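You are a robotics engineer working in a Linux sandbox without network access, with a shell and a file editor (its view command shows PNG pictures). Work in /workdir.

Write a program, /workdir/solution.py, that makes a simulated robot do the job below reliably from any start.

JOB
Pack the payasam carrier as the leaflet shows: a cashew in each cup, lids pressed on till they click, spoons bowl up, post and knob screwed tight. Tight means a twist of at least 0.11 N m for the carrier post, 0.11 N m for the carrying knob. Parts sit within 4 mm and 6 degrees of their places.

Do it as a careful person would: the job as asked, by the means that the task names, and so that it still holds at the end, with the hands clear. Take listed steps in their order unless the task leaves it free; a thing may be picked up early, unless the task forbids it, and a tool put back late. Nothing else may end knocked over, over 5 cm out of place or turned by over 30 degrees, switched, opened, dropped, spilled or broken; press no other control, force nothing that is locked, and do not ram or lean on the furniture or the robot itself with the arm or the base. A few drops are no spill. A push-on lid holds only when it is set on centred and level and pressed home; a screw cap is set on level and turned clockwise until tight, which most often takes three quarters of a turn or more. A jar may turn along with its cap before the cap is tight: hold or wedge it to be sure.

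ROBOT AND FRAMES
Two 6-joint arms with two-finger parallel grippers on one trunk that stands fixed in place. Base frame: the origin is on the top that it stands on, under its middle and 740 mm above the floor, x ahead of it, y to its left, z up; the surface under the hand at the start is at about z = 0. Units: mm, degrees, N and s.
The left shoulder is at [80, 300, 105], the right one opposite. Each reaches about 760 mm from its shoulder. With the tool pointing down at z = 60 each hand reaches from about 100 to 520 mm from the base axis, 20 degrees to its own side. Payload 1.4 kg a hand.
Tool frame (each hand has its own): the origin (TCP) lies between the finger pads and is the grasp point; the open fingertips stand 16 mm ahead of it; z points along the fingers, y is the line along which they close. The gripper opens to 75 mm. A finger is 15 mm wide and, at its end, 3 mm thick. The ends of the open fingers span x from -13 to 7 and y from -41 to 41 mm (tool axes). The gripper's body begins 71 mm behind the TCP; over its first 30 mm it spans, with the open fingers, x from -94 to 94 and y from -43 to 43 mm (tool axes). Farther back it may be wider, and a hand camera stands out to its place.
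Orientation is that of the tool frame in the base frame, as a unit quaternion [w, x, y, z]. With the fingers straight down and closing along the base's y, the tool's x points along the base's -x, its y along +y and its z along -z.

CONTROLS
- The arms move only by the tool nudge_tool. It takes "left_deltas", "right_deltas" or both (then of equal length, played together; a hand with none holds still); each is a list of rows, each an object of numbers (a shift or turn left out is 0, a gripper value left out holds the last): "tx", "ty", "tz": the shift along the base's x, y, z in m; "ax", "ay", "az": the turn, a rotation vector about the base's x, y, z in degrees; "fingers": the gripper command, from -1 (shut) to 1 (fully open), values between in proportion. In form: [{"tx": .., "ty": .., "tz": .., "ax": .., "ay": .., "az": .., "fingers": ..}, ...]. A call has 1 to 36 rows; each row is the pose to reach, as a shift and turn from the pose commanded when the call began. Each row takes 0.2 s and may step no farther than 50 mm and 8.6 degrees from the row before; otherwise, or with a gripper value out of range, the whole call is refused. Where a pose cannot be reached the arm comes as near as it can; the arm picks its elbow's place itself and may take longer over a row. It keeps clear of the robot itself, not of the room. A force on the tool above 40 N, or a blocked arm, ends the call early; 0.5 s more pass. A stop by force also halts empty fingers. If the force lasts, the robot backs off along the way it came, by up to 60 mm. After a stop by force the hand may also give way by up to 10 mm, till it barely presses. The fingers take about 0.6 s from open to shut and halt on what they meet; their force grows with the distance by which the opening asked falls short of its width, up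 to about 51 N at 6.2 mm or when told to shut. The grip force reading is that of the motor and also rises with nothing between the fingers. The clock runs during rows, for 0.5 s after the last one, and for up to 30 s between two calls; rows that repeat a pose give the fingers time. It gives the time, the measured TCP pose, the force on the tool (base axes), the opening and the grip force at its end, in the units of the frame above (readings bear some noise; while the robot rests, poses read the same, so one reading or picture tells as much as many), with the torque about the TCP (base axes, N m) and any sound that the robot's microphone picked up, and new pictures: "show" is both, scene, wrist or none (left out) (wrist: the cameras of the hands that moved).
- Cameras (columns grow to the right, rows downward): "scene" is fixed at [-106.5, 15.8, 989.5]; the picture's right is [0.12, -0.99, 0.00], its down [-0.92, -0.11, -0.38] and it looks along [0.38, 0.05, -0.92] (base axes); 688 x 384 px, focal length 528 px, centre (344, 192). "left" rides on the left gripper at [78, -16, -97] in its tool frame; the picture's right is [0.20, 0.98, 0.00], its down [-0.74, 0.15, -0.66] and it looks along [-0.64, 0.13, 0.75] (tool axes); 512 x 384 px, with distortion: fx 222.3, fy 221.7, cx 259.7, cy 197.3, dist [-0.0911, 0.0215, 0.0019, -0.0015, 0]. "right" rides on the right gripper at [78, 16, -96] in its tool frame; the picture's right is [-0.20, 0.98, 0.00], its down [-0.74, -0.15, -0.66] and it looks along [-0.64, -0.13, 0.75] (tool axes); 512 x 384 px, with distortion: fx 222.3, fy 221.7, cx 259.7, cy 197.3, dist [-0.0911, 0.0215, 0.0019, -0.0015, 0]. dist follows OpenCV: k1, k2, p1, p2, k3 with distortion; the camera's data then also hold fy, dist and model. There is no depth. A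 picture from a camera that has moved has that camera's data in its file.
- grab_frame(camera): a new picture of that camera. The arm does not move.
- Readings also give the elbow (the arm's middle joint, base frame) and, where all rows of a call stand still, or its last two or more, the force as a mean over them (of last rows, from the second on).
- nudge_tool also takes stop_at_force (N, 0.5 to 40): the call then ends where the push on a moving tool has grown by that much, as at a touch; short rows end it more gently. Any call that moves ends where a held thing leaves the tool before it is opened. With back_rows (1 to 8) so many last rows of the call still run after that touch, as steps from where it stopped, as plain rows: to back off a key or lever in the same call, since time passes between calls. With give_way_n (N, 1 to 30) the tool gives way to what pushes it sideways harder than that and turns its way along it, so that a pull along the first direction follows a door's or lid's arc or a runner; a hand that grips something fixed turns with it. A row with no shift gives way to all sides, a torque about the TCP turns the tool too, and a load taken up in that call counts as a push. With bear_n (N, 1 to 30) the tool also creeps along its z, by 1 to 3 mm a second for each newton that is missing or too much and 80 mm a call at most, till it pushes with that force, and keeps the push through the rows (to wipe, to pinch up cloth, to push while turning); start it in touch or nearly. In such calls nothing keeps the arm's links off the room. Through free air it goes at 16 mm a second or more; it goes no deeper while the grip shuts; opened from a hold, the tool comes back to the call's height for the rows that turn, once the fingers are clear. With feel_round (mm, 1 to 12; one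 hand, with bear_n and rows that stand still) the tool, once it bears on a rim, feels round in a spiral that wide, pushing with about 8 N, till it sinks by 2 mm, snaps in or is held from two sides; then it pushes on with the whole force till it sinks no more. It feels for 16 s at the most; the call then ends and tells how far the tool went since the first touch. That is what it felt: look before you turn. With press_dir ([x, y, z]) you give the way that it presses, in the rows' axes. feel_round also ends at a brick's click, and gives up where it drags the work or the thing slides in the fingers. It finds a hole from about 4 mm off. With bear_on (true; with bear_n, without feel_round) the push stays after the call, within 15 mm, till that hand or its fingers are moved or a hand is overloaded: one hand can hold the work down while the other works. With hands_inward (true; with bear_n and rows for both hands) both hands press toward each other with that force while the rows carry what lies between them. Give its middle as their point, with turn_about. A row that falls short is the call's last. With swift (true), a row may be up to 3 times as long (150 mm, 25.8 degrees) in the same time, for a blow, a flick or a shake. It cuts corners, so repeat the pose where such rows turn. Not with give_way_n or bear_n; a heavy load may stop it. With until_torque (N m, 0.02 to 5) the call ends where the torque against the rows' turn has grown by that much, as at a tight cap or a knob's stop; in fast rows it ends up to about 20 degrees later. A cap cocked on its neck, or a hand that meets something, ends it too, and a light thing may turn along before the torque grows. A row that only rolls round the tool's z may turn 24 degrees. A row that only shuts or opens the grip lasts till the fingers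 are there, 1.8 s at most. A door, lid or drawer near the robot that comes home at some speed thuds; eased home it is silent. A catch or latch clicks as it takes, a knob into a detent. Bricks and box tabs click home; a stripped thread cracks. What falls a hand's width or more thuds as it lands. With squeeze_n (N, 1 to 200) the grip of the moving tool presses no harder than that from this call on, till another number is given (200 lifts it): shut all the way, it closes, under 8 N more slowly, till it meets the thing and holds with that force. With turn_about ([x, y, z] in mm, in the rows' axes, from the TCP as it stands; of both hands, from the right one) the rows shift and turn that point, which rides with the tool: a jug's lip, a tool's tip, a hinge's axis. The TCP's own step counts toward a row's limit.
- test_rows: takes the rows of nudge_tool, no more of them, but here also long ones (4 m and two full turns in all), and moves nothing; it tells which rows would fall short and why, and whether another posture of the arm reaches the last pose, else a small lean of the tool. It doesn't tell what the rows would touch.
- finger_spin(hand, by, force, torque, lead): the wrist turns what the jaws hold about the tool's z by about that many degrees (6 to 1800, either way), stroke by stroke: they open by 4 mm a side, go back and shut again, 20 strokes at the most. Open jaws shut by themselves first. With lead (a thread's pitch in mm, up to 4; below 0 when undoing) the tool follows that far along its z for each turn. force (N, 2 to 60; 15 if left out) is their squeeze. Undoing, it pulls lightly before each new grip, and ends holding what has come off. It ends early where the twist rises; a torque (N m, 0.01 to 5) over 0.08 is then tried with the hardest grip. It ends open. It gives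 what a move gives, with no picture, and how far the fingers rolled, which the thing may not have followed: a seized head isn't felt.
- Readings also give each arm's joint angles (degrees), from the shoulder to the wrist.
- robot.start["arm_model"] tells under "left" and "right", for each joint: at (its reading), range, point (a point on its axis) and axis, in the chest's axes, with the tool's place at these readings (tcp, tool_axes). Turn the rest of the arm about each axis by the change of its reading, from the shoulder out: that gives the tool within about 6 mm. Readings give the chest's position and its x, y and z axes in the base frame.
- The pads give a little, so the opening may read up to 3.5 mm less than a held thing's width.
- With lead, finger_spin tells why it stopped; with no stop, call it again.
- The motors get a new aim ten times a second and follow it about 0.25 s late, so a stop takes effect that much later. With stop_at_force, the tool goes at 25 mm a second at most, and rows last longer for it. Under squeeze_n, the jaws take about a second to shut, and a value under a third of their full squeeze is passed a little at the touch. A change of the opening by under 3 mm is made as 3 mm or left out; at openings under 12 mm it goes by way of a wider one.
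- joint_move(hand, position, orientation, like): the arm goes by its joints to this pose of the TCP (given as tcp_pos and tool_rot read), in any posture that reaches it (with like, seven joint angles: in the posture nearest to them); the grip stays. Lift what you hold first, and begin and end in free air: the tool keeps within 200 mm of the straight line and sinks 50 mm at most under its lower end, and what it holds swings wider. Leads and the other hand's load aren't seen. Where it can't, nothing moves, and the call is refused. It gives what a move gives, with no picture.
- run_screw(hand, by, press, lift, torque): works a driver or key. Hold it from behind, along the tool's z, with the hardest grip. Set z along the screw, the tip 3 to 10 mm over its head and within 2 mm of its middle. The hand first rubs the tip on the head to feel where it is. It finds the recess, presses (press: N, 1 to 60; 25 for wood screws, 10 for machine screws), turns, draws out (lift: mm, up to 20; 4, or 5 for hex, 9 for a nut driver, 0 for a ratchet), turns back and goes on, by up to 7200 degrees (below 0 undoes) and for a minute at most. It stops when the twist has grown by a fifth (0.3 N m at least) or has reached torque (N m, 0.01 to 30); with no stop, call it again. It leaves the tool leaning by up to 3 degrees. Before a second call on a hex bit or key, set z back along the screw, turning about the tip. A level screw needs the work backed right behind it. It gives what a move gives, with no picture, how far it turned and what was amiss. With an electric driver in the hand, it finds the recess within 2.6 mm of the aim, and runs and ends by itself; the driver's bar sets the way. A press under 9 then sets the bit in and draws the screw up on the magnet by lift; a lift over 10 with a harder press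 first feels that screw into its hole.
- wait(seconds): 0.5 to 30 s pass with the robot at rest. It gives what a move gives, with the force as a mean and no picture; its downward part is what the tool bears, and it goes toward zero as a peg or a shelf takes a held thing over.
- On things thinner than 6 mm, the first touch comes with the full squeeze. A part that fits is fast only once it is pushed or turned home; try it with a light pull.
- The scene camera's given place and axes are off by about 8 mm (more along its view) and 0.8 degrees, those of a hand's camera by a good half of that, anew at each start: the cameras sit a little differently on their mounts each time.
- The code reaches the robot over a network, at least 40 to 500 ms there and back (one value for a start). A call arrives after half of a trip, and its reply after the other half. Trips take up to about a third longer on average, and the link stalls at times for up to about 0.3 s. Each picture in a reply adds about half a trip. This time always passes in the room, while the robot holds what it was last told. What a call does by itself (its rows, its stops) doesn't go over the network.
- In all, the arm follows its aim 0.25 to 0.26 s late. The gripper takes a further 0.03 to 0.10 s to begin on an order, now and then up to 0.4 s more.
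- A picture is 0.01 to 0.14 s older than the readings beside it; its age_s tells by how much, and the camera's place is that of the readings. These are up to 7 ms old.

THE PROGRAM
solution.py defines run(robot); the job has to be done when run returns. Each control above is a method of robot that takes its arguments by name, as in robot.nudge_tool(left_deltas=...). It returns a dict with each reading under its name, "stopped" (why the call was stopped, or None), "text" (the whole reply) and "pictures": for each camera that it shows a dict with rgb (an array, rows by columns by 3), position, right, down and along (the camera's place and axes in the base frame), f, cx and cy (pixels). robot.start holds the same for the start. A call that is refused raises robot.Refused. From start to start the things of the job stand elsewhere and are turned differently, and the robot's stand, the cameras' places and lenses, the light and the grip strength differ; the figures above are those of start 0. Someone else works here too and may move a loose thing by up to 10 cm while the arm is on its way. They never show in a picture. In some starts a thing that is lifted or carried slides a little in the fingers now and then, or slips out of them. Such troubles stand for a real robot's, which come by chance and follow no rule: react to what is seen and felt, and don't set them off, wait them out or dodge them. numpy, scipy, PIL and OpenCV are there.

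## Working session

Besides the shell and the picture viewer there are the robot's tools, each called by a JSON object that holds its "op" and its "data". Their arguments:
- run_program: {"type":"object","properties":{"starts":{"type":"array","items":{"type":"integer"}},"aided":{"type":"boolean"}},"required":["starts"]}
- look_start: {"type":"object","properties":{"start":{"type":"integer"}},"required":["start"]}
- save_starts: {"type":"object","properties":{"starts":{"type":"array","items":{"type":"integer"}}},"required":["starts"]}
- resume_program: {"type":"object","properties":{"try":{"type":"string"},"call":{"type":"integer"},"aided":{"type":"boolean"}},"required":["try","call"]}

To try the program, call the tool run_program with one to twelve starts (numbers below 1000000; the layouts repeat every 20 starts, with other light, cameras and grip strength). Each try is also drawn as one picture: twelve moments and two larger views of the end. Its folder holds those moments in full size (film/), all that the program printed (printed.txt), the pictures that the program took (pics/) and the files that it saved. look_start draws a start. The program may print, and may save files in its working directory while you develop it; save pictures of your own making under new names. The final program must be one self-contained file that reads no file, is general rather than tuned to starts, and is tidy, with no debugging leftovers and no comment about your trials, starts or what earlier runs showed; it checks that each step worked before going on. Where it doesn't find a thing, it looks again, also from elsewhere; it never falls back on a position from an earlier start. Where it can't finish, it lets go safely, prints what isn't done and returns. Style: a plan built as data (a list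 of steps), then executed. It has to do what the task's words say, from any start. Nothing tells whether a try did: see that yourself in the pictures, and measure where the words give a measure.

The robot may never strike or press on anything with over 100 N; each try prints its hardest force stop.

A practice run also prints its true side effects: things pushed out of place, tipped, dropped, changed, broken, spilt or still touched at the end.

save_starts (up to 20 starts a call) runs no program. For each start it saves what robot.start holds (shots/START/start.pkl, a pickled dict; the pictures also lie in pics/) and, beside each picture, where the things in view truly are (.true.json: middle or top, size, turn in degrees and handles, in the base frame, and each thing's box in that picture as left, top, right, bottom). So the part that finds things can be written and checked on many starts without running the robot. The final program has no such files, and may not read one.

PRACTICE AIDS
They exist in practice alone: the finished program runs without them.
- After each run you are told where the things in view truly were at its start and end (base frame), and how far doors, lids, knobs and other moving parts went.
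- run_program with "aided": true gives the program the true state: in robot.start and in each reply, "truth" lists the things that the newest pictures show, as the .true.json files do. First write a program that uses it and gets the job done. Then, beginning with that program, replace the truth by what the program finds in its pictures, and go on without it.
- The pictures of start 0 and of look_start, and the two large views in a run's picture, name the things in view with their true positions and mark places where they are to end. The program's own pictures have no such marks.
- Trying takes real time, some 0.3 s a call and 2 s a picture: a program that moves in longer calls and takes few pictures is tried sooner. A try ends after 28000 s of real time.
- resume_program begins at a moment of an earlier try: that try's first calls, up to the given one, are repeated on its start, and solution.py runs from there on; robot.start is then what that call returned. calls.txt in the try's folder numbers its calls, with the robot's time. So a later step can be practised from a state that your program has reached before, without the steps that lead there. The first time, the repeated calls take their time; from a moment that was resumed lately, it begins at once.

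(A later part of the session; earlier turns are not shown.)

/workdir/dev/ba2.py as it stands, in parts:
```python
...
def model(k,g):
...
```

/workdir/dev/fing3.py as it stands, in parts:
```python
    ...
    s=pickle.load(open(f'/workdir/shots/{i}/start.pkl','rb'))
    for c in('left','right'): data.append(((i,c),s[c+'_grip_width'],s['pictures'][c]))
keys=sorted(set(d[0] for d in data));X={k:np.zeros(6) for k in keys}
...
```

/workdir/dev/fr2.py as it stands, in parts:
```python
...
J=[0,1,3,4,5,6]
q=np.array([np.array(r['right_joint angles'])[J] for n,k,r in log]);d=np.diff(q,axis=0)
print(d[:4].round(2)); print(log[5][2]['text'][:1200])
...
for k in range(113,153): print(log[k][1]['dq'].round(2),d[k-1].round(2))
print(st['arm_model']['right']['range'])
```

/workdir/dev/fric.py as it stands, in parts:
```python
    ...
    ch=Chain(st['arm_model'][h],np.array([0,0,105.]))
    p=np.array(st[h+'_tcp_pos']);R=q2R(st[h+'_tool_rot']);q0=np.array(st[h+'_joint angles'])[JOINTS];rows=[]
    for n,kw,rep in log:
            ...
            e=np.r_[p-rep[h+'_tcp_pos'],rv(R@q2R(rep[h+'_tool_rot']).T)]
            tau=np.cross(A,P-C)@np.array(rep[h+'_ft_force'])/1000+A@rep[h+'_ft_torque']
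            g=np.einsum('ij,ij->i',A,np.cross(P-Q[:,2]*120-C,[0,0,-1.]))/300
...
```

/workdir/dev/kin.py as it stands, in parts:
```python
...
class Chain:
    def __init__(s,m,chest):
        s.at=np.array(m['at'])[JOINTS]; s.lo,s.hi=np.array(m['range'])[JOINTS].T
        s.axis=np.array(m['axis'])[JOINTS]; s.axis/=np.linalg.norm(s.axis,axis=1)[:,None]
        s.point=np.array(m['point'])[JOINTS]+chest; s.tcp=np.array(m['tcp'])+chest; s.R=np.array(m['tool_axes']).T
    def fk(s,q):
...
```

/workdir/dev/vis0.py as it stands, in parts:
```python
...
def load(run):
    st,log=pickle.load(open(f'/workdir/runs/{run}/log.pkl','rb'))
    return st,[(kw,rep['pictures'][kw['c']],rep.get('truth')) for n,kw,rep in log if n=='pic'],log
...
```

View /workdir/v/a.png

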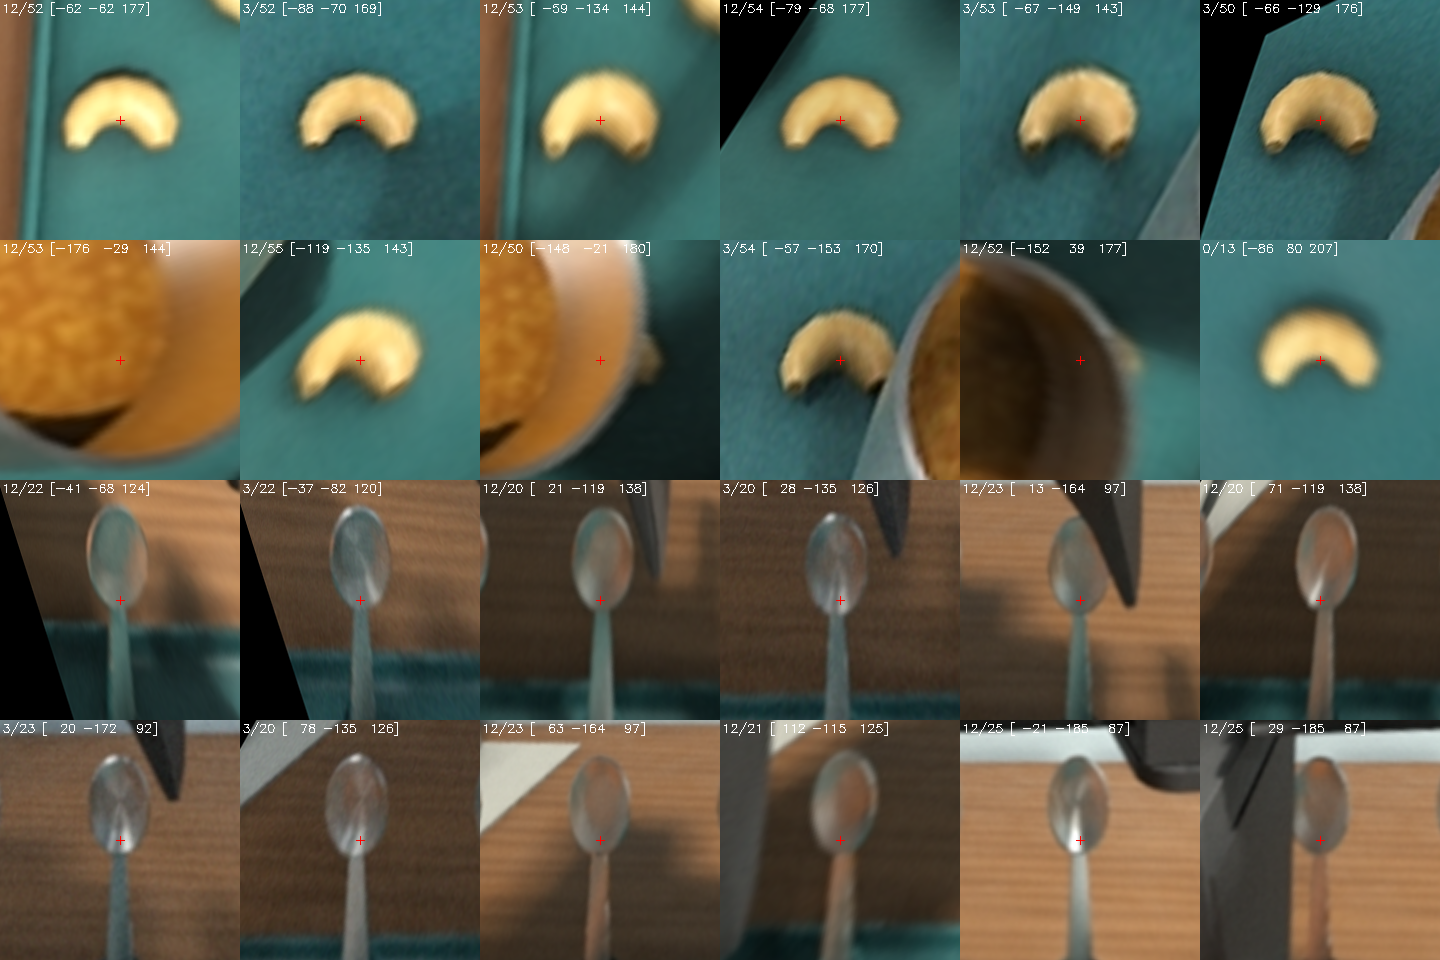

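```bash
mkdir -p /workdir/src; cd /workdir; cat > src/a_geo.py <<'EOF'
"""Pack the payasam carrier as its leaflet shows.

Every part is found and followed in the hand cameras by fitting its outline.
One Kalman filter holds the parts' poses together with the arms' own errors,
so a hand is always steered relative to what its camera has just seen.
Lengths are in mm, angles in degrees; a twist is a shift and a rotation vector.
"""
from dataclasses import dataclass

import cv2
import numpy as np
from numpy.linalg import inv, norm, solve
from scipy.spatial.transform import Rotation

RAD = np.pi / 180
UP = np.array([0., 0., 1.])


class Trouble(Exception):
    """A step did not work out."""


# ---------------------------------------------------------------- geometry

def turn(vector):
    return Rotation.from_rotvec(np.asarray(vector, float) * RAD).as_matrix()


def spin(degrees):
    return turn(np.multiply.outer(degrees, UP))


def angles(matrix):
    return Rotation.from_matrix(matrix).as_rotvec() / RAD


def frame(place=(0, 0, 0), axes=np.eye(3)):
    place = np.asarray(place, float)
    pose = np.zeros(np.broadcast_shapes(place.shape[:-1], axes.shape[:-2]) + (4, 4))
    pose[..., :3, :3], pose[..., :3, 3], pose[..., 3, 3] = axes, place, 1
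    return pose


def apply(pose, points):
    points = np.asarray(points, float)
    if pose.ndim == 2:
        return points @ pose[:3, :3].T + pose[:3, 3]
    return points @ pose[:, :3, :3].transpose(0, 2, 1) + pose[:, None, :3, 3]


def twisted(pose, twist, about=None):
    about = pose[:3, 3] if about is None else about
    return frame(about + twist[:3], turn(twist[3:])) @ frame(-about) @ pose


def between(start, end):
    """The twist, about the start's origin, that leads from one pose to another."""
    rotation = end[..., :3, :3] @ start[..., :3, :3].swapaxes(-1, -2)
    return np.concatenate([end[..., :3, 3] - start[..., :3, 3], angles(rotation)], -1)


def lever(offset):
    """Restates a twist about a point that lies this far away."""
    matrix = np.eye(6)
    matrix[:3, 3:] = np.cross(np.eye(3), offset).T * RAD
    return matrix


def spread(*sigma):
    return np.diag(np.square(np.array(sigma, float)))


def unit(vectors):
    return vectors / (norm(vectors, axis=-1, keepdims=True) + 1e-12)


def bearing(vector):
    return np.arctan2(vector[..., 1], vector[..., 0]) / RAD


def wrapped(degrees, period=360):
    return (degrees + period / 2) % period - period / 2


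def pointing(yaw, tilt):
    """Tool axes: fingers down, leant forward by tilt, then turned by yaw."""
    return spin(yaw) @ turn(np.multiply.outer(tilt, [0, -1, 0])) @ np.diag([-1., 1, -1])


def righting(axis):
    """The least rotation that brings this axis upright."""
    return turn(unit(np.cross(axis, UP)) * np.arccos(np.clip(axis[2], -1, 1)) / RAD)


def lean(pose):
    return np.arccos(np.clip(pose[2, 2], -1, 1)) / RAD


# ------------------------------------------------------------------ shapes

class Lathe:
    """A round solid, given by (radius, height) from its foot round to its top."""

    def __init__(self, profile, at=(0, 0), smooth=()):
        self.profile, self.at = np.array(profile, float), np.array([*at, 0.])
        self.corners = [i for i, (r, _) in enumerate(profile) if r > 0 and i not in smooth]
        self.runs = np.diff(self.profile, axis=0)
        self.normals = unit(self.runs[:, ::-1] * [1, -1])
        self.bands = np.c_[np.tile(at, (len(self.runs), 1)), self.profile[:-1], self.runs]

    def outline(self, eye, step):
        """Points of its corners and silhouette, their tangents and outward normals."""
        eye, found = eye - self.at, []
        for i in self.corners:
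            r, z = self.profile[i]
            a = np.linspace(0, 2 * np.pi, max(10, int(2 * np.pi * r / step)), endpoint=False)
            out = np.c_[np.cos(a), np.sin(a), 0 * a]
            nr, nz = unit(self.normals[max(i - 1, 0):i + 1].sum(0))
            found.append((r * out + z * UP, np.cross(UP, out), nr * out + nz * UP))
        for start, run, (nr, nz) in zip(self.profile, self.runs, self.normals):
            graze = (nr * start[0] + nz * (start[1] - eye[2])) / (nr * norm(eye[:2]) + 1e-9)
            count = int(norm(run) / step + 0.3)
            if nr < 0.3 or abs(graze) >= 1 or not count:
                continue
            r, z = (start + np.outer((np.arange(count) + 0.5) / count, run)).T[..., None]
            for a in bearing(eye) * RAD + np.arccos(graze) * np.array([-1, 1]):
                out = np.tile([np.cos(a), np.sin(a), 0], (count, 1))
                found.append((r * out + z * UP, unit(run[0] * out + run[1] * UP), nr * out + nz * UP))
        points, tangents, normals = map(np.vstack, zip(*found))
        return points + self.at, tangents, normals


class Wire:
    """A line through (x, y, z, radius) knots: a bent rod, or a bare edge."""
    bands = np.zeros((0, 6))

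    def __init__(self, knots):
        self.knots = np.array(knots, float)
        self.run = np.r_[0, np.cumsum(norm(np.diff(self.knots[:, :3], axis=0), axis=1))]

    def outline(self, eye, step):
        count = max(3, int(self.run[-1] / step))
        along = (np.arange(count) + 0.5) / count * self.run[-1]
        ends = [np.stack([np.interp(along + d, self.run, c) for c in self.knots.T], 1) for d in (-0.3, 0.3)]
        side = unit(np.cross(ends[1][:, :3] - ends[0][:, :3], eye - ends[0][:, :3]))
        signs = (-1, 1) if self.knots[:, 3].any() else (1,)
        a, b = (np.vstack([end[:, :3] + s * side * end[:, 3:] for s in signs]) for end in ends)
        return (a + b) / 2, unit(b - a), unit(eye - a)


class Shape:
    def __init__(self, *pieces):
        self.pieces = pieces
        self.bands = np.vstack([piece.bands for piece in pieces])
        self.cloud = self.outline(np.array([300., 200, 100]), 5)[0]
        low, high = self.cloud.min(0), self.cloud.max(0)
        self.radius, self.height = norm(self.cloud[:, :2], axis=1).max(), high[2]
        self.middle = np.array([0, 0, (low[2] + high[2]) / 2])
        self.size = norm(self.cloud - self.middle, axis=1).max()

    def outline(self, eye, step):
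        return [np.vstack(x) for x in zip(*(piece.outline(eye, step) for piece in self.pieces))]

    def hides(self, points, eye):
        """Which points lie behind one of its conical bands, seen from the eye."""
        cx, cy, r0, z0, dr, dz = self.bands.T
        dz = np.where(dz == 0, 1e-3, dz)
        (x, y, z), (u, v, w) = points.T[..., None], (eye - points).T[..., None]
        x, y, r, s = x - cx, y - cy, r0 + dr / dz * (z - z0), dr / dz * w
        a, b, c = u * u + v * v - s * s, x * u + y * v - r * s, x * x + y * y - r * r
        with np.errstate(all='ignore'):
            t = (np.multiply.outer([-1, 1], np.sqrt(b * b - a * c)) - b) / a
            part = (z + t * w - z0) / dz
        return ((t > 0) & (t < 1) & (part >= 0) & (part <= 1)).any((0, 2))


def arc(start, end, count):
    a = np.linspace(start, end, count) * RAD
    return np.cos(a), np.sin(a)


DECK = 6.2
RINGS = [(x, y) for x in (-40.15, 40.15) for y in (-40.15, 40.15)]
TUBES = [(78, 0), (0, 78), (-78, 0), (0, -78)]
RING_TOP, TUBE_TOP, STUD_TOP = 18.7, 43.4, 17.2
TRAY_FLOOR = 4.0


@dataclass(eq=False)
class Kind:
    name: str
    shape: Shape
    count: int = 1
    patch: tuple = (0, 0, 0)    # radius, lowest and highest point of where its colour shows
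    tint: tuple = ()            # log red/green, log green/blue, log brightness: means, then spreads
    yaws: tuple = (0,)          # turns that look different
    grip: float = 0             # height at which the pads take it
    width: float = 0            # its width there
    squeeze: float = 25


CARRIER = Kind('carrier', Shape(
    Lathe([(95.8, 0), (95.8, DECK), (0, DECK)], smooth=[0]),
    Lathe([(3.6, DECK), (3.6, STUD_TOP), (0, STUD_TOP)]),
    *(Lathe([(24, DECK), (24.7, RING_TOP), (22.8, DECK)], at) for at in RINGS),
    *(Lathe([(7.3, DECK), (7.3, TUBE_TOP), (6.8, TUBE_TOP), (6.8, DECK)], at, [2, 3]) for at in TUBES)),
    patch=(85, 6, 6), yaws=range(0, 90, 15))
POST = Kind('post', Shape(
    Lathe([(8.75, 0), (8.75, 60.6), (3.7, 60.6), (3.7, 90.5), (2.9, 92), (0, 92)], smooth=[3])),
    patch=(3, 10, 55), grip=44, width=17.5, squeeze=40)
CUP = Kind('cup', Shape(
    Lathe([(21.4, 0), (25.8, 52.9), (26.1, 54.6), (24, 54.6), (24.5, 39.6), (0, 39.6)], smooth=[1])),
    4, patch=(10, 50, 50), grip=38, width=51, squeeze=25)
CASHEW = Kind('cashew', Shape(
    Wire([(8.4 * c, 8.4 * s - 4, 4.5, 2.6 + 1.9 * max(s, 0) ** 0.7) for c, s in zip(*arc(-8, 188, 15))])),
    4, patch=(6, 6, 6), yaws=range(0, 360, 30), grip=5, width=14, squeeze=6)
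LID = Kind('lid', Shape(Lathe([(28.7, 0), (28.7, 11.8), (0, 11.8)])),
           4, patch=(22, 12, 12), grip=7, width=58, squeeze=20)
PLATE = Kind('plate', Shape(
    Lathe([(47.3, 0), (47.3, 4), (10, 1.6), (10, 11.6), (4.3, 11.6), (4.3, 0)], smooth=[0, 5])),
    patch=(40, 2, 2), grip=8, width=20, squeeze=40)
WASHER = Kind('washer', Shape(Lathe([(11, 0), (11, 7.8), (4, 7.8), (4, 0)], smooth=[3])),
              patch=(9, 7, 7), grip=5, width=22, squeeze=25)
KNOB = Kind('knob', Shape(
    Lathe([(12.3, 0), (9.7, 18.9), (16.4, 25.7), (16.4, 36.8), (0, 40)], smooth=[1])),
    patch=(9, 15, 36), grip=29, width=32, squeeze=40)
SPOON = Kind('spoon', Shape(
    Wire([(0, 10.1 * c, 86.7 + 16.7 * s, 0) for c, s in zip(*arc(-72, 252, 28))]),
    *(Wire([(0, 3 * s, 70, 0), (0, 4.6 * s, 30, 0), (0, 5 * s, 3, 0)]) for s in (-1, 1))),
    4, patch=(2, 78, 96), grip=84, width=4, squeeze=25)
STAND = Kind('stand', Shape(Lathe([(7.1, 0), (7.1, 35), (6, 35), (6, 0)], smooth=[2, 3])), 4)

# The right hand as seen by its camera; the left one is its mirror image.
CAMERA_MOUNT = frame((78.2, 16.1, -97.2), Rotation.from_matrix(
    [[-0.2033, -0.7383, -0.6431], [0.9791, -0.1533, -0.1336], [0, -0.6568, 0.7541]]).as_matrix())
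FINGER_EDGES = (
    [(-65.9, 3.3, -55), (-5.8, -0.3, 12.6), (6.2, 0.3, 13.8), (6.2, 2.8, 13.8),
     (6.75, 7.5, -13.9), (6.5, 25.2, -55.7), (6.5, 25.2, -60)],
    [(-56.5, -2.4, -45), (-5.8, 0.3, 12.6), (6.2, -0.3, 13.8), (6.2, -2.8, 13.8),
     (7.2, -6.8, -14.1), (6.5, -22.85, -50.7), (5.1, -24.25, -66)])
FULL_OPENING = 75.0
EOF
cat > src/b_see.py <<'EOF'


# -------------------------------------------------------------- estimation

class Belief:
    """The joint covariance of everything that is estimated; each node keeps its own mean."""

    def __init__(self):
        self.cov, self.nodes = np.zeros((0, 0)), []

    def enrol(self, node, cov):
        node.slot = slice(len(self.cov), len(self.cov) + len(cov))
        self.cov = np.pad(self.cov, (0, len(cov)))
        self.nodes.append(node)
        self.loosen(node, cov)

    def loosen(self, node, cov):
        self.cov[node.slot, node.slot] += cov

    def reset(self, node, cov):
        self.cov[node.slot] = self.cov[:, node.slot] = 0
        self.loosen(node, cov)

    def update(self, rows, weight, pull):
        """Takes in evidence, in information form, on these combinations of the state."""
        cross = self.cov @ rows.T
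        gain = cross @ inv(np.eye(len(rows)) + weight @ rows @ cross)
        self.cov -= gain @ weight @ cross.T
        self.cov = (self.cov + self.cov.T) / 2
        change = gain @ pull
        for node in self.nodes:
            node.correct(change[node.slot])


class Body:
    """A rigid thing that rests in the room or rides on a parent (the carrier or a hand)."""

    def __init__(self, belief, kind, local, cov, parent=None):
        self.belief, self.kind, self.local, self.parent = belief, kind, local, parent
        self.misses = 0
        belief.enrol(self, cov)

    def base(self):
        return self.parent.pose() if self.parent else np.eye(4)

    def pose(self):
        return self.base() @ self.local

    def place(self):
        return self.pose()[:3, 3]

    def middle(self):
        return apply(self.pose(), self.kind.shape.middle)

    def correct(self, twist):
        self.local = twisted(self.local, twist)

    def sway(self, point):
        """How its own twist, given in the parent's axes, moves it about a point of the room."""
        return lever(point - self.place()) @ np.kron(np.eye(2), self.base()[:3, :3])

    def motion(self, point):
        rows = self.parent.motion(point) if self.parent else np.zeros((6, len(self.belief.cov)))
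        rows[:, self.slot] += self.sway(point)
        return rows

    def attach(self, parent, pose, cov):
        self.parent, self.misses = parent, 0
        self.local = inv(self.base()) @ pose
        self.belief.reset(self, cov)


class Shot:
    """One picture of a hand camera, prepared for fitting outlines."""

    def __init__(self, picture, camera):
        self.lens = picture['f'], picture['fy'], picture['cx'], picture['cy'], picture['dist']
        self.camera = camera
        rgb = picture['rgb'].astype(np.float32) + 8
        self.image = cv2.GaussianBlur(20 * np.sqrt(rgb), (0, 0), 0.6)
        gx, gy = (cv2.Sobel(self.image, -1, *order) / 8 for order in ((1, 0), (0, 1)))
        xx, xy, yy = (gx * gx).sum(2), (gx * gy).sum(2), (gy * gy).sum(2)
        c, s = (v[:, None, None].astype(np.float32) for v in arc(0, 157.5, 8))
        slope = np.sqrt(np.maximum(xx * c * c + 2 * xy * c * s + yy * s * s, 0))
        slope = np.minimum(slope / 18, 1)
        self.ridges = {0: slope - np.roll(slope, 4, 0)}
        red, green, blue = np.log(cv2.GaussianBlur(rgb, (0, 0), 0.8)).transpose(2, 0, 1)
        bright = np.maximum(red, green)
        self.tint = np.dstack([red - green, green - blue, bright - np.median(bright[:280])])
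        self.free = np.pad(np.ones(np.subtract(red.shape, 8), np.uint8), 4)

    def ridge(self, blur):
        """For eight directions, how clearly an edge runs across each pixel."""
        if blur not in self.ridges:
            self.ridges[blur] = np.array([cv2.GaussianBlur(m, (0, 0), blur) for m in self.ridges[0]])
        return self.ridges[blur]

    def project(self, points):
        fx, fy, cx, cy, (k1, k2, p1, p2, _) = self.lens
        local = (points - self.camera[:3, 3]) @ self.camera[:3, :3]
        x, y = (local[..., i] / np.maximum(local[..., 2], 1) for i in (0, 1))
        r2 = np.minimum(x * x + y * y, 4)
        scale = 1 + k1 * r2 + k2 * r2 * r2
        return np.stack([fx * (x * scale + 2 * p1 * x * y + p2 * (r2 + 2 * x * x)) + cx,
                         fy * (y * scale + 2 * p2 * x * y + p1 * (r2 + 2 * y * y)) + cy], -1)

    def index(self, pixels):
        rows, columns = self.free.shape
        return (np.clip(pixels[..., 1] + 0.5, 0, rows - 1).astype(int),
                np.clip(pixels[..., 0] + 0.5, 0, columns - 1).astype(int))

    def blot(self, mask, points, margin):
        """Clears the mask where the convex hull of these points shows."""
        hull = cv2.convexHull(np.clip(self.project(points), -2000, 2000).astype(np.int32))
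        cv2.fillPoly(mask, [hull], 0)
        cv2.polylines(mask, [hull], True, 0, 2 * margin + 1)

    def across(self, points, tangents):
        """The pixels of outline points, the picture's normals there, and their direction bins."""
        pixels = self.project(points)
        normals = unit(self.project(points + 0.1 * tangents) - pixels)[:, ::-1] * [-1, 1]
        return pixels, normals, np.round(bearing(normals) / 22.5).astype(int) % 8

    def flow(self, points, about):
        """How the points' pixels move under a twist."""
        moves = np.concatenate([np.tile(np.eye(3), (len(points), 1, 1)),
                                np.cross(np.eye(3), (points - about)[:, None]) * RAD], 1)
        pixels = self.project(points)[:, None]
        return (self.project(points[:, None] + 0.05 * moves) - pixels).transpose(0, 2, 1) / 0.05

    def edges(self, pixels, normals, reach=5):
        """Offsets along the normals, and the strength of the edge that peaks at each."""
        offsets = np.arange(-reach - 1, reach + 1.1, 0.5)
        line = pixels[:, None] + offsets[:, None] * normals[:, None]
        beside = normals[:, None, ::-1] * [-1, 1]
        strip = sum(cv2.remap(self.image, (line + k * beside).astype(np.float32), None, cv2.INTER_CUBIC,
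                              borderMode=cv2.BORDER_REPLICATE) for k in (-1, 0, 1)) / 3
        slope = norm(strip[:, 2:] - strip[:, :-2], axis=2)
        a, b, c = slope[:, :-2], slope[:, 1:-1], slope[:, 2:]
        shift = np.clip(0.25 * (a - c) / np.minimum(a - 2 * b + c, -1e-6), -0.5, 0.5)
        return offsets[2:-2] + shift, np.where((b > a) & (b >= c) & (b > 4), b, 0)

    def align(self, pixels, bins, flow, cov):
        """The twist within this covariance that lays an outline best on the picture's edges."""
        values, vectors = np.linalg.eigh(cov)
        root = vectors * np.sqrt(np.maximum(values, 1e-9))
        pick = slice(None, None, len(pixels) // 150 + 1)
        pixels, bins, flow = pixels[pick], bins[pick], flow[pick] @ root
        doubt = np.sqrt(np.square(flow).sum((1, 2)).mean())
        if doubt < 0.8:
            return np.zeros(6)
        random = np.random.default_rng(0)
        tries = random.normal(size=(int(np.clip(500 * doubt, 600, 5000)), 6)) * 1.4
        for blur in (3, 2, 2, 2, 1, 1, 1) if doubt > 6 else (2, 1, 1, 1) if doubt > 3 else (1, 1):
            moved = pixels + (tries @ flow.reshape(-1, 6).T).reshape(len(tries), -1, 2)
            score = self.ridge(blur)[(bins, *self.index(moved))].mean(1) - 0.002 * np.square(tries).sum(1)
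            best = tries[np.argsort(-score)[:20]]
            scatter = random.normal(size=(400, 20)) @ (best - best.mean(0)) / 4.5
            tries = np.vstack([best, best[random.integers(10, size=400)] + 0.7 * scatter])
        return root @ best[0]


@dataclass
class Match:
    """An outline fitted to a picture: the twist found, what it tells, and how well it fits."""
    twist: np.ndarray
    weight: np.ndarray
    pull: np.ndarray
    support: float
    share: float
    length: int


def outline(shot, shape, pose, screens=(), pitch=2.5):
    """The outline of a shape that a shot can show, and what share of the whole that is."""
    eye = shot.camera[:3, 3]
    near = apply(inv(pose), eye)
    points, tangents, normals = shape.outline(near, pitch * norm(near - shape.middle) / shot.lens[0])
    keep = ~shape.hides(points + 0.3 * normals, near)
    whole = keep.sum()
    points, tangents, normals = apply(pose, points), tangents @ pose[:3, :3].T, normals @ pose[:3, :3].T
    keep &= shot.free[shot.index(shot.project(points))] > 0
    for screen, where in screens:
        into = inv(where)
        keep[keep] = ~screen.hides(apply(into, points[keep] + 0.4 * normals[keep]), apply(into, eye))
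    return points[keep], tangents[keep], keep.sum() / max(whole, 1)


def match(shot, shape, pose, cov, screens=()):
    """Fits a shape, whose twist about its middle has this covariance; None if it is out of sight."""
    about, twist = apply(pose, shape.middle), np.zeros(6)
    for coarse in (True, False):
        points, tangents, share = outline(shot, shape, twisted(pose, twist, about), screens)
        if len(points) < 12:
            return None
        pixels, normals, bins = shot.across(points, tangents)
        flow = shot.flow(points, about + twist[:3])
        if coarse:
            twist = shot.align(pixels, bins, flow, cov)
    start, rows, each = twist, np.einsum('ki,kij->kj', normals, flow), np.arange(len(points))
    offsets, strength = shot.edges(pixels, normals)
    for scale in (1.5, 1.2, 1.0, 0.9, 0.9):
        gaps = offsets - (rows @ (twist - start))[:, None]
        best = (np.sqrt(strength) * np.exp(-0.5 * (gaps / scale) ** 2)).argmax(1)
        gap, clear = gaps[each, best], np.minimum(strength[each, best] / 15, 1)
        trust = clear / (1 + (gap / (0.55 * scale)) ** 2) ** 1.5 / 0.5 ** 2
        weight, pull = rows.T @ (rows * trust[:, None]), rows.T @ (trust * (gap + rows @ twist))
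        twist = cov @ solve(np.eye(6) + weight @ cov, pull)
    found = shot.index(pixels + flow @ (twist - start))
    support = np.mean(np.maximum(shot.ridge(0)[(bins, *found)], 0) * (abs(gap) < 1))
    floor = inv(np.eye(6) + weight @ spread(0.15, 0.15, 0.25, 0.2, 0.2, 0.2))
    return Match(twist, floor @ weight, floor @ pull, support, share, len(points))
EOF
cat > src/c_arm.py <<'EOF'


# -------------------------------------------------------------------- arms

JOINTS = [0, 1, 3, 4, 5, 6]
FRICTION_LAG = np.array([0.22, 0.5, 0.45, 0.28, 0.35, 0.35])
STICKING_LAG = np.array([0.5, 1.0, 0.9, 0.7, 0.8, 0.8])
WOBBLE = np.array([0.07, 0.08, 0.08, 0.15, 0.15, 0.15])


class Chain:
    """An arm's nominal kinematics, for many postures at once."""

    def __init__(self, model, chest):
        self.zero = np.array(model['at'])[JOINTS]
        self.low, self.high = np.array(model['range'])[JOINTS].T + [[0, 0, 20, 0, 0, 0], [0] * 6]
        self.axes = unit(np.array(model['axis'])[JOINTS])
        self.points = np.array(model['point'])[JOINTS] + chest
        self.tool = frame(np.array(model['tcp']) + chest,
                          Rotation.from_matrix(np.transpose(model['tool_axes'])).as_matrix())

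    def forward(self, joints):
        """The tool's pose, and its twist for one degree of each joint."""
        pose, axes, points = frame(np.zeros(joints.shape[:-1] + (3,))), [], []
        for j, (axis, point) in enumerate(zip(self.axes, self.points)):
            axes.append(pose[..., :3, :3] @ axis)
            points.append(pose[..., :3, :3] @ point + pose[..., :3, 3])
            a, skew = (joints[..., j, None, None] - self.zero[j]) * RAD, np.cross(np.eye(3), axis)
            rotation = np.eye(3) + np.sin(a) * skew + (1 - np.cos(a)) * (skew @ skew)
            pose = pose @ frame(point - rotation @ point, rotation)
        pose, axes, points = pose @ self.tool, np.stack(axes, -2), np.stack(points, -2)
        moves = np.concatenate([np.cross(axes, pose[..., None, :3, 3] - points) * RAD, axes], -1)
        return pose, moves.swapaxes(-1, -2)

    def inverse(self, goals):
        """Elbow-up postures for these tool poses, and whether each one gets there."""
        heading = bearing(goals[:, :3, 3] - self.points[0])
        joints = np.tile([0, 15, 90, 65, 90, 0.], (len(goals), 1))
        joints[:, 0] = heading * self.axes[0, 2]
        joints[:, 5] = wrapped(bearing(goals[:, :3, 1]) - 90 - heading) * np.sign(self.axes[5, 2])
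        scale = np.array([1, 1, 1, 3.5, 3.5, 3.5])
        for _ in range(20):
            pose, moves = self.forward(joints)
            error, moves = between(pose, goals) * scale, moves * scale[:, None]
            if abs(error).max() < 0.02:
                break
            back = moves.transpose(0, 2, 1)
            joints = joints + np.clip(solve(back @ moves + 0.01 * np.eye(6), back @ error[..., None])[..., 0], -15, 15)
        return joints, norm(error, axis=1) < 1


class Arm:
    """One arm: its readings, an estimate of how they err, and moves that allow for friction.

    A joint truly stands off its reading by a fixed offset, a sag under gravity,
    the play in its gears and a wobble that changes as it moves.
    """

    def __init__(self, robot, name, belief):
        self.robot, self.name, self.belief = robot, name, belief
        self.side = 1 if name == 'left' else -1
        self.chain = Chain(robot.start['arm_model'][name], np.array(robot.start['chest position']))
        self.errors = np.array([[0] * 6, [0, 1, 0.3, 1, 0, 0], [0.14, 0.04, 0.04, 0.04, 0.06, 0.08], [0] * 6])
        self.shift, self.slack, self.lag = np.zeros(3), np.zeros(6), np.zeros(6)
        self.joints, self.held = np.array(robot.start[name + '_joint angles'])[JOINTS], None
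        belief.enrol(self, spread(0.8, 0.8, 0.8, 3, 3, 3, 0, 0.5, 0.4, 0.6, 0.6, 0, *[0.07] * 6, *WOBBLE, 12, 12, 12))
        self.read(robot.start)
        belief.update(self.motion(self.place())[:3], np.eye(3) / 25, (self.reading[:3, 3] - self.place()) / 25)
        mirror = np.diag([1., -self.side, 1, 1])
        self.camera = Body(belief, None, mirror @ CAMERA_MOUNT @ np.diag([-self.side, 1, 1, 1]),
                           spread(3.5, 2.5, 4.5, 0.3, 0.3, 0.3), self)

    def read(self, reply):
        w, x, y, z = reply[self.name + '_tool_rot']
        self.reading = frame(reply[self.name + '_tcp_pos'], Rotation.from_quat([x, y, z, w]).as_matrix())
        joints = np.array(reply[self.name + '_joint angles'])[JOINTS]
        pose, moves = self.chain.forward(joints)
        joints = joints + solve(moves.T @ moves + spread(*[2] * 6), moves.T @ between(pose, self.reading))
        moved, self.joints = joints - self.joints, joints
        self.width, self.force = reply[self.name + '_grip_width'], np.array(reply[self.name + '_ft_force'])
        self.torque = np.array(reply[self.name + '_ft_torque'])
        self.slack = np.clip(self.slack + moved / 0.15, -1, 1)
        self.lag = self.lag - moved
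        kept = np.exp(-abs(moved) / 6 - norm(moved) / 30)
        wobble = np.arange(18, 24) + self.slot.start
        self.errors[3] *= kept
        self.belief.cov[wobble] *= kept[:, None]
        self.belief.cov[:, wobble] *= kept
        self.belief.cov[wobble, wobble] += (1 - kept ** 2) * WOBBLE ** 2
        self.known = None

    def correct(self, change):
        self.errors, self.shift = self.errors + change[:24].reshape(4, 6), self.shift + change[24:]
        self.known = None

    def factors(self, joints):
        """What the offset, sag, play and wobble of each joint are multiplied by."""
        pose, moves = self.chain.forward(joints)
        sink = 120 * np.cross(moves[..., 3:, :], pose[..., :3, 2:3], axis=-2)[..., 2, :] - moves[..., 2, :] / RAD
        return np.stack(np.broadcast_arrays(1, sink / 300, -self.slack, 1), -2)

    def truly(self, joints):
        pose, moves = self.chain.forward(joints + (self.factors(joints) * self.errors).sum(-2))
        return frame(self.shift) @ pose, moves

    def pose(self):
        self.known = self.known or self.truly(self.joints)
        return self.known[0]

    def place(self):
        return self.pose()[:3, 3]

    def motion(self, point):
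        moves = lever(point - self.place()) @ self.known[1]
        rows = np.zeros((6, len(self.belief.cov)))
        rows[:, self.slot] = np.hstack([moves * f for f in self.factors(self.joints)] + [np.eye(6, 3)])
        return rows

    def heading(self, point):
        return bearing(point - self.chain.points[0])

    def postures(self, goals):
        """Joint readings at which the tool truly has these poses, and their distance from the limits."""
        joints, solved = self.chain.inverse(frame(-self.shift) @ goals.reshape(-1, 4, 4))
        joints = joints - (self.factors(joints) * self.errors).sum(-2)
        margin = np.minimum(joints - self.chain.low, self.chain.high - joints).min(1)
        return joints, np.where(solved, margin, -99)

    def reaching(self, goals):
        """Postures for these poses, the tool leant outward as far as it takes to get there."""
        goals = goals.reshape(-1, 4, 4)
        axes = spin(self.heading(goals[:, :3, 3])) @ [0, -1, 0]
        tilts = np.arange(0, 50, 2.5)
        leant = np.array([frame(goals[:, :3, 3], turn(axes * t) @ goals[:, :3, :3]) for t in tilts])
        joints, margin = self.postures(leant)
        fits = margin.reshape(len(tilts), -1) > 1.5
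        if not fits.any(0).all():
            raise Trouble(f'a place is out of the {self.name} arm\'s reach')
        return joints.reshape(len(tilts), -1, 6)[fits.argmax(0), np.arange(len(goals))]

    def finger_edges(self):
        return [(np.array(edge) + [0, s * self.width / 2, 0]) * [1, -self.side, 1]
                for s, edge in zip((1, -1), FINGER_EDGES)]

    def drive(self, path, pace=30, opening=None, pressing=False, **options):
        """Runs through postures, this many mm a row, and returns the last reply."""
        postures, lag, commands = [self.joints], self.lag, []
        for goal in np.reshape(path, (-1, 6)):
            gap = between(*self.chain.forward(np.array([postures[-1], goal]))[0])
            count = int(max(norm(gap[:3]) / pace, norm(gap[3:]) / 5.5)) + 1
            way = np.sign(goal - postures[-1]) * (abs(goal - postures[-1]) > 0.06)
            ahead = np.clip(way * lag, FRICTION_LAG, STICKING_LAG if count == 1 else FRICTION_LAG)
            lag = np.where(way, way * ahead, np.clip(lag, -STICKING_LAG, STICKING_LAG))
            postures += list(np.linspace(postures[-1], goal, count + 1)[1:])
            commands += [posture + lag for posture in postures[-count:]]
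        reply = self.command(commands, opening, **options)
        if not pressing:
            self.lag = np.clip(self.lag, -STICKING_LAG, STICKING_LAG)
        return reply

    def command(self, commands, opening=None, **options):
        """Sends joint aims as rows, counted from the aim that stands."""
        fingers = {} if opening is None else {'fingers': float(np.clip(2 * opening / FULL_OPENING - 1, -1, 1))}
        aims = [self.joints + self.lag]
        for aim in commands:
            gap = between(*self.chain.forward(np.array([aims[-1], aim]))[0])
            aims += list(np.linspace(aims[-1], aim, int(max(norm(gap[:3]) / 45, norm(gap[3:]) / 8)) + 2)[1:])
        for first in range(0, len(aims) - 1, 36):
            batch = np.array(aims[first:first + 37])
            poses = self.chain.forward(batch)[0]
            twists = between(poses[0], poses[1:]) * [0.001, 0.001, 0.001, 1, 1, 1]
            rows = [dict(zip(('tx', 'ty', 'tz', 'ax', 'ay', 'az'), map(float, t)), **fingers) for t in twists]
            reply = self.robot.nudge_tool(**{self.name + '_deltas': rows}, **options)
            self.lag = batch[-1] - self.joints
            self.read(reply)
            if reply['stopped']:
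                self.lag = np.zeros(6)
                break
        return reply

    def grip(self, opening, **options):
        return self.command([self.joints + self.lag], opening, **options)

    def settle(self, goal, tolerance, point=(0, 0, 0), pace=12):
        """Homes in on a nearby pose until a point of the tool is this close to its place."""
        for attempt in range(8):
            error = between(self.pose(), goal)
            error[:3] = apply(goal, point) - apply(self.pose(), point)
            aside = norm(error[:2])
            level = abs(error[2]) < max(1.2, tolerance) and norm(error[3:]) < max(1.1, tolerance)
            if level and aside < tolerance + 0.08 * attempt:
                break
            if level and aside < 3:
                moves = lever(apply(self.pose(), point) - self.place()) @ self.known[1]
                joints = self.joints.copy()
                joints[[0, 3]] += solve(moves[:2, [0, 3]], error[:2])
                joints = joints if joints[3] < self.chain.high[3] - 1 else self.reaching(goal)
            else:
                joints = self.reaching(goal)
            self.drive(joints, pace)
EOF
python3 - <<'EOF'
import pickle
s=pickle.load(open('/workdir/shots/0/start.pkl','rb')); print(s.keys()); print({k:v for k,v in s['pictures']['left'].items() if k!='rgb'}); print(s['arm_model']['right'])
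EOF
```

```text
dict_keys(['stopped', 'text', 'time', 'left_tcp_pos', 'left_tool_rot', 'left_ft_force', 'left_ft_torque', 'left_grip_width', 'left_finger_force', 'left_joint angles', 'left_elbow', 'right_tcp_pos', 'right_tool_rot', 'right_ft_force', 'right_ft_torque', 'right_grip_width', 'right_finger_force', 'right_joint angles', 'right_elbow', 'chest position', 'chest axes', 'pictures', 'arm_model'])
{'position': array([318.5, 279.8, 220.2]), 'right': array([-0.2018,  0.9794, -0.0057]), 'down': array([0.7446, 0.1573, 0.6487]), 'along': array([ 0.6363,  0.1267, -0.7611]), 'f': 222.3, 'cx': 259.7, 'cy': 197.3, 'fy': 221.7, 'dist': array([-0.0911,  0.0215,  0.0019, -0.0015,  0.    ]), 'model': 'radial', 'age_s': 0.106}
{'at': [0.52, 25.45, 0.0, 73.71, 81.72, 89.59, 0.54], 'range': [[-148.0, 173.0], [-88.0, 118.0], [0.0, 0.0], [2.0, 175.0], [-88.0, 88.0], [2.0, 178.0], [-118.0, 118.0]], 'point': [[60.0, -300.0, -40.9], [80.0, -299.8, 0.0], [80.0, -299.8, 0.0], [193.5, -298.8, 238.4], [444.9, -296.5, 258.6], [483.2, -296.1, 184.0], [443.2, -296.2, 149.4]], 'axis': [[0.0, 0.0, 1.0], [-0.0091, 1.0, 0.0], [0.0, 0.0, 0.0], [-0.0091, 1.0, 0.0], [-0.0091, 1.0, 0.0], [-0.9998, -0.0091, 0.0153], [-0.0154, 0.0071, -0.9999]], 'slides': [False, False, False, False, False, False, False], 'tcp': [397.2, -295.3, 19.0], 'tool_axes': [[-0.9999, 0.0003, 0.0154], [0.0004, 1.0, 0.0071], [-0.0154, 0.0071, -0.9999]]}
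```

```bash
cd /workdir; cat > src/d_room.py <<'EOF'


# -------------------------------------------------------------------- room

WORK_AREA = ((110, 480), (-620, 620))
GOOD_FIT = 0.3


def resting(aside, height=0.1, yaw=0.0):
    """The doubt about a thing that stands level."""
    return spread(aside, aside, height, 0.1, 0.1, yaw)


def columns(shape):
    """Upright cylinders (x, y, top, radius) that together hold a shape."""
    found = []
    for piece in shape.pieces:
        if isinstance(piece, Lathe):
            found += [(*piece.at[:2], z, r) for r, z in piece.profile
                      if r > 0 and ((piece.profile >= (r, z)).all(1)).sum() == 1]
        else:
            found += [(x, y, z + r, max(r, 2.5)) for x, y, z, r in piece.knots[::3]]
    return np.array(found)


def hand_cloud(arm, opening):
    """Points on the fingers, the gripper's body and the camera, in the tool frame."""
    points = [(x, y, -68) for x in np.linspace(-94, 25, 10) for y in np.linspace(-opening / 2 - 25, opening / 2 + 25, 9)]
    points += [(x, y, -82) for x in (60, 78, 95) for y in (-6, 9, 23, 38)]
    for z in (14, 8, 2, -5, -14, -24, -35, -45, -55):
        back, thick = -6 - 0.88 * (14 - z), np.interp(z, (-55, -14, 14), (25, 7.5, 3))
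        points += [(x, s * (opening / 2 + y), z) for x in np.linspace(back, 6.5, int(2.6 - back / 9))
                   for y in (0, thick) for s in (-1, 1)]
    return np.array(points) * [1, -arm.side, 1]


class Room:
    """What is known of the table: the things on it, and how to see them and keep clear of them."""

    def __init__(self, robot):
        self.robot, self.belief, self.bodies = robot, Belief(), []
        self.arms = [Arm(robot, name, self.belief) for name in ('left', 'right')]
        self.carrier, self.trays = None, []

    def add(self, kind, local, cov, parent=None):
        self.bodies.append(Body(self.belief, kind, local, cov, parent))
        return self.bodies[-1]

    def all(self, kind):
        return [body for body in self.bodies if body.kind is kind]

    def snap(self, arm):
        return Shot(self.robot.grab_frame(camera=arm.name)['pictures'][arm.name], arm.camera.pose())

    def see_fingers(self, arm):
        """Learns from the fingers' outline how the camera sits on the hand."""
        shot = self.snap(arm)
        shape = Shape(*(Wire(np.c_[edge, np.zeros(len(edge))]) for edge in arm.finger_edges()))
        about = apply(arm.pose(), shape.middle)
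        rows = arm.motion(about) - arm.camera.motion(about)
        fit = match(shot, shape, arm.pose(), rows @ self.belief.cov @ rows.T)
        if fit.support > GOOD_FIT:
            self.belief.update(rows, fit.weight, fit.pull)
        return fit.support > GOOD_FIT

    def look(self, arm):
        """Takes a picture and follows every known thing in it, the most telling one first."""
        shot = self.snap(arm)
        shot.arm, shot.fits = arm, {}
        shot.free[278:] = 0
        for edge in arm.finger_edges():
            shot.blot(shot.free, apply(arm.pose(), edge), 3)
        eye = shot.camera[:3, 3]
        for body in sorted(self.bodies, key=lambda b: norm(b.middle() - eye) / b.kind.shape.size):
            if norm(body.middle() - eye) < 250 + 3 * body.kind.shape.size:
                self.follow(shot, body)
        shot.camera = arm.camera.pose()
        return shot

    def screens(self, shot, body):
        """The shapes and poses of the other things that may hide this one."""
        eye, middle, found = shot.camera[:3, 3], body.middle(), []
        for other in self.bodies:
            if other is not body and len(other.kind.shape.bands):
                offset, ray = other.middle() - eye, middle - eye
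                nearest = ray * np.clip(offset @ ray / (ray @ ray), 0, 1)
                if norm(offset - nearest) < other.kind.shape.size + body.kind.shape.size:
                    found.append((other.kind.shape, other.pose()))
        return found

    def fit(self, shot, body, extra=np.zeros((6, 6))):
        """Fits a thing in a shot, allowing for this much more doubt about its own pose."""
        shot.camera, about = shot.arm.camera.pose(), body.middle()
        rows, sway = body.motion(about) - shot.arm.camera.motion(about), body.sway(about)
        cov = rows @ self.belief.cov @ rows.T + sway @ extra @ sway.T
        return rows, match(shot, body.kind.shape, body.pose(), cov, self.screens(shot, body))

    def follow(self, shot, body):
        rows, fit = self.fit(shot, body)
        shot.fits[body] = fit
        if fit and fit.support > GOOD_FIT:
            self.belief.update(rows, fit.weight, fit.pull)
            body.misses = 0
        elif fit and fit.share > 0.5:
            body.misses += 1

    def evidence(self, shot, kind, places, blur):
        """How much a shot speaks for a thing at each of these nearby places and each of its turns."""
        eye, centre = shot.camera[:3, 3], places.mean(0)
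        distance, shape = norm(centre - eye), kind.shape
        scores, weights = np.zeros((2, len(kind.yaws), len(places)))
        if distance > 400 + shape.size or not shot.free[shot.index(shot.project(places + shape.middle))].any():
            return scores, weights
        radius, low, high = kind.patch
        patch = np.c_[radius * np.array(arc(0, 900, 8)).T * np.linspace(0.6, 1, 8)[:, None], np.linspace(low, high, 8)]
        for k, axes in enumerate(spin(np.array(kind.yaws, float))):
            near = (eye - centre) @ axes
            points, tangents, normals = shape.outline(near, max(3, shape.size / 10))
            keep = np.flatnonzero(~shape.hides(points + 0.3 * normals, near))
            keep = keep[::len(keep) // 90 + 1]
            points, tangents = points[keep] @ axes.T, tangents[keep] @ axes.T
            spots = shot.index(shot.project(places[:, None] + points))
            shown = shot.unexplained[spots]
            edge = (shot.ridge(blur)[(shot.across(centre + points, tangents)[2], *spots)] * shown).sum(1)
            scores[k] = edge / np.maximum(shown.sum(1), 1)
            weights[k] = shown.mean(1) ** 2 * (250 / distance) ** 2
        return scores, weights

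    def search(self, kind, shots, count):
        """The likeliest free places for things of a kind, as (score, pose), best first."""
        step = float(np.clip(round(kind.shape.radius / 10), 2, 6))
        xs, ys = (np.arange(*ends, step) for ends in WORK_AREA)
        grid = np.stack(np.broadcast_arrays(xs[:, None], ys, 0.), -1)
        grid[..., 2] = self.floor(grid)
        total, weight = np.zeros((2, len(kind.yaws), len(xs), len(ys)), np.float32)
        tile = int(90 / step)
        for shot in shots:
            shot.unexplained = shot.free.copy()
            for body in self.bodies:
                if body.kind is not STAND:
                    shot.blot(shot.unexplained, apply(body.pose(), body.kind.shape.cloud), 1)
            scores, weights = np.zeros((2, *total.shape), np.float32)
            for i in range(0, len(xs), tile):
                for j in range(0, len(ys), tile):
                    part = grid[i:i + tile, j:j + tile]
                    found = self.evidence(shot, kind, part.reshape(-1, 3), 3 if kind is CARRIER else 1)
                    cell = np.s_[:, i:i + tile, j:j + tile]
                    scores[cell], weights[cell] = (f.reshape(-1, *part.shape[:2]) for f in found)
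            total += weights * np.array([cv2.dilate(s, np.ones((3, 3))) + s for s in scores]) / 2
            weight += weights
        score, best = total / (weight + 0.4), []
        taken = [(body.place(), body.kind.shape.radius) for body in self.bodies if body.kind is not STAND]
        for _ in range(count):
            for place, radius in taken:
                score[:, norm((grid - place)[..., :2], axis=2) < radius + 0.7 * kind.shape.radius] = -1
            k, i, j = np.unravel_index(score.argmax(), score.shape)
            best.append((score[k, i, j], frame(grid[i, j], spin(float(kind.yaws[k])))))
            taken = [(grid[i, j], kind.shape.radius)]
        return best

    def floor(self, points):
        """The height of what things stand on: a tray or the table."""
        inside = np.zeros(points.shape[:-1], bool)
        for pose, half in self.trays:
            inside |= (abs(apply(inv(pose), points)[..., :2]) < half).all(-1)
        return inside * TRAY_FLOOR

    def obstacles(self, ignore=()):
        found = [np.zeros((0, 4))]
        for body in self.bodies:
            if body not in ignore and not isinstance(body.parent, Arm):
                own = columns(body.kind.shape)
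                found.append(np.c_[apply(body.pose(), own[:, :3]), own[:, 3]])
        return np.vstack(found)

    def clearance(self, poses, cloud, ignore=()):
        """For each tool pose, how far these points of the hand stay from the things on the table."""
        points = apply(poses.reshape(-1, 4, 4), cloud).astype(np.float32)
        clear = np.full(len(points), 50.)
        low, high = points.min((0, 1)) - 30, points.max((0, 1)) + 30
        for x, y, top, radius in self.obstacles(ignore):
            if top > low[2] and low[0] - radius < x < high[0] + radius and low[1] - radius < y < high[1] + radius:
                gaps = np.maximum(np.hypot(points[..., 0] - x, points[..., 1] - y) - radius, points[..., 2] - top)
                clear = np.minimum(clear, gaps.min(1))
        return clear

    def travel(self, arm, goal, opening=None, pace=30):
        """Lifts the hand as far as needed, swings it over and lowers it to a pose."""
        cloud = hand_cloud(arm, max(arm.width, opening or 0))
        if arm.held:
            cloud = np.vstack([cloud, apply(arm.held.local, arm.held.kind.shape.cloud)])
        ends = arm.pose(), goal
        for lift in range(0, 200, 15):
            level = max(end[2, 3] for end in ends) + lift
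            rise, fall = (arm.reaching(frame(np.linspace(end[:3, 3], [*end[:2, 3], level],
                                                         int((level - end[2, 3]) / 25 + 1.95)), end[:3, :3]))
                          for end in ends)
            swing = np.linspace(rise[-1], fall[-1], int(abs(rise[-1] - fall[-1]).max() / 1.5) + 2)
            if self.clearance(arm.truly(swing)[0], cloud).min() > 16:
                break
        corner = [rise[-1]] if len(rise) > 1 else []
        arm.drive([*rise[1:], *corner, *fall[::-1]], pace, opening)

    def view(self, arm, place, yaw, tilt, opening=None):
        self.travel(arm, frame(place, pointing(yaw, tilt)), opening, pace=40)
        return self.look(arm)
EOF
cat > src/e_job.py <<'EOF'


def run(robot):
    room = Room(robot)
    for arm in room.arms:
        room.travel(arm, frame((290, 280 * arm.side, 230), pointing(0, 45)), pace=40)
        for opening in (75, 50, 62):
            arm.grip(opening); print(room.see_fingers(arm), end=' ')
        room.travel(arm, frame((220, 330 * arm.side, 190), pointing(0, 10)), 75, pace=40)
    shots = []
    for arm in room.arms:
        shots.append(room.view(arm, (190, 60 * arm.side, 190), -20 * arm.side, 10))
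        if not room.carrier:
            score, pose = room.search(CARRIER, shots[-1:], 1)[0]
            print('carrier', round(score, 2), pose[:3, 3], end=' ')
            room.carrier = room.add(CARRIER, pose, resting(12, 0.1, 7))
            room.follow(shots[-1], room.carrier)
            print(round(shots[-1].fits[room.carrier].support, 2))
        c = room.carrier.place(); h = arm.heading(c)
        for back, z, yaw, tilt in ((0, 130, 0, 15), (10, 110, 45, 25), (10, 110, -45, 25), (70, 100, 0, 30)):
            s = room.view(arm, c + spin(h + yaw) @ (-back, 0, z + 30), h + yaw, tilt)
            print(round(s.fits[room.carrier].support, 2), end=' ')
        for x, y in ((190, -60), (200, 80), (210, 220), (210, 360), (210, 490), (310, 430), (310, 280), (310, 130)):
            room.view(arm, (x, y * arm.side, 175), 0 if y > 100 else -25 * arm.side, 10)
        room.travel(arm, frame((220, 380 * arm.side, 190), pointing(0, 10)), 75, pace=40)
        print(arm.errors[0].round(1), c.round(1))
EOF
cat > src/z_dev.py <<'EOF'


import pickle as _pk, time as _tm, traceback as _tb
class _Rec:
    def __init__(s, robot):
        s._r, s.log, s.start, s.Refused = robot, [], robot.start, robot.Refused
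    def __getattr__(s, name):
        if name.startswith('_'): raise AttributeError(name)
        f = getattr(s._r, name)
        def call(**kw):
            rep = f(**kw); keep = dict(rep)
            if rep.get('pictures'):
                keep['pictures'] = {c: {**p, 'rgb': None} for c, p in rep['pictures'].items()}
            s.log.append((name, kw, keep)); return rep
        return call
_run = run
def run(robot):
    np.set_printoptions(suppress=True, linewidth=200)
    rec, t0, c0 = _Rec(robot), _tm.time(), _tm.process_time()
    globals()['REC'] = rec
    try: _run(rec)
    except Exception: _tb.print_exc()
    _pk.dump((dict(robot.start), rec.log), open('log.pkl', 'wb'))
    print('real', round(_tm.time() - t0), 'cpu', round(_tm.process_time() - c0), 'at', _tm.strftime('%H:%M:%S'))
EOF
cat > build.sh <<'EOF'
#!/bin/bash
cd /workdir; cat src/[a-e]_*.py > dev/prog.py
if [ "$1" = final ]; then cp dev/prog.py solution.py; else cat dev/prog.py src/z_dev.py $1 > solution.py; fi
python3 -m py_compile solution.py
EOF
chmod +x build.sh; ./build.sh
cat > dev/t1.py <<'EOF'
import sys,pickle,time; sys.path.insert(0,'/workdir/dev')
from prog import *
np.set_printoptions(suppress=True,linewidth=200,precision=2)
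for run_ in ('003_start0','004_start12','004_start3'):
    st,log=pickle.load(open(f'/workdir/runs/{run_}/log.pkl','rb'))
    class R:
        start=st
        def grab_frame(s,camera): return cur
    room=Room(R()); A={a.name:a for a in room.arms}; nf={'left':0,'right':0}; t0=time.time(); out=[]
    for n,kw,rep in log:
        if n=='nudge': A[kw['h']].read(rep); continue
        cur=rep; a=A[kw['c']]
        if rep['pictures'][a.name]['along'][2]>-.3:
            if a.width>45 and nf[a.name]<2: nf[a.name]+=1; print(a.name,room.see_fingers(a),between(CAMERA_MOUNT,a.camera.local)[:3] if a.side<0 else '',end=' ')
            continue
        if nf[a.name]<2: continue
        s=room.look(a)
        if not room.carrier:
            t1=time.time(); sc,pose=room.search(CARRIER,[s],1)[0]; print('car',sc,pose[:3,3],bearing(pose[:3,0]),time.time()-t1)
            room.carrier=room.add(CARRIER,pose,resting(12,.1,7)); room.follow(s,room.carrier)
        f=s.fits.get(room.carrier)
        if f: out.append(f'{f.support:.2f}/{f.share:.1f}/{norm(f.twist[:3]):.1f}')
    print(' '.join(out)); print(time.time()-t0,room.carrier.place(),[a.errors[0] for a in room.arms])
EOF
export OMP_NUM_THREADS=1 OPENBLAS_NUM_THREADS=1; python3 dev/t1.py
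```

```text
right True [ 3.48 -2.79  2.11] right True [ 3.5  -2.9   1.98] left True  left True  Traceback (most recent call last):
  File "/workdir/dev/t1.py", line 23, in <module>
    print(' '.join(out)); print(time.time()-t0,room.carrier.place(),[a.errors[0] for a in room.arms])
                                               ^^^^^^^^^^^^^^^^^^
AttributeError: 'NoneType' object has no attribute 'place'
```

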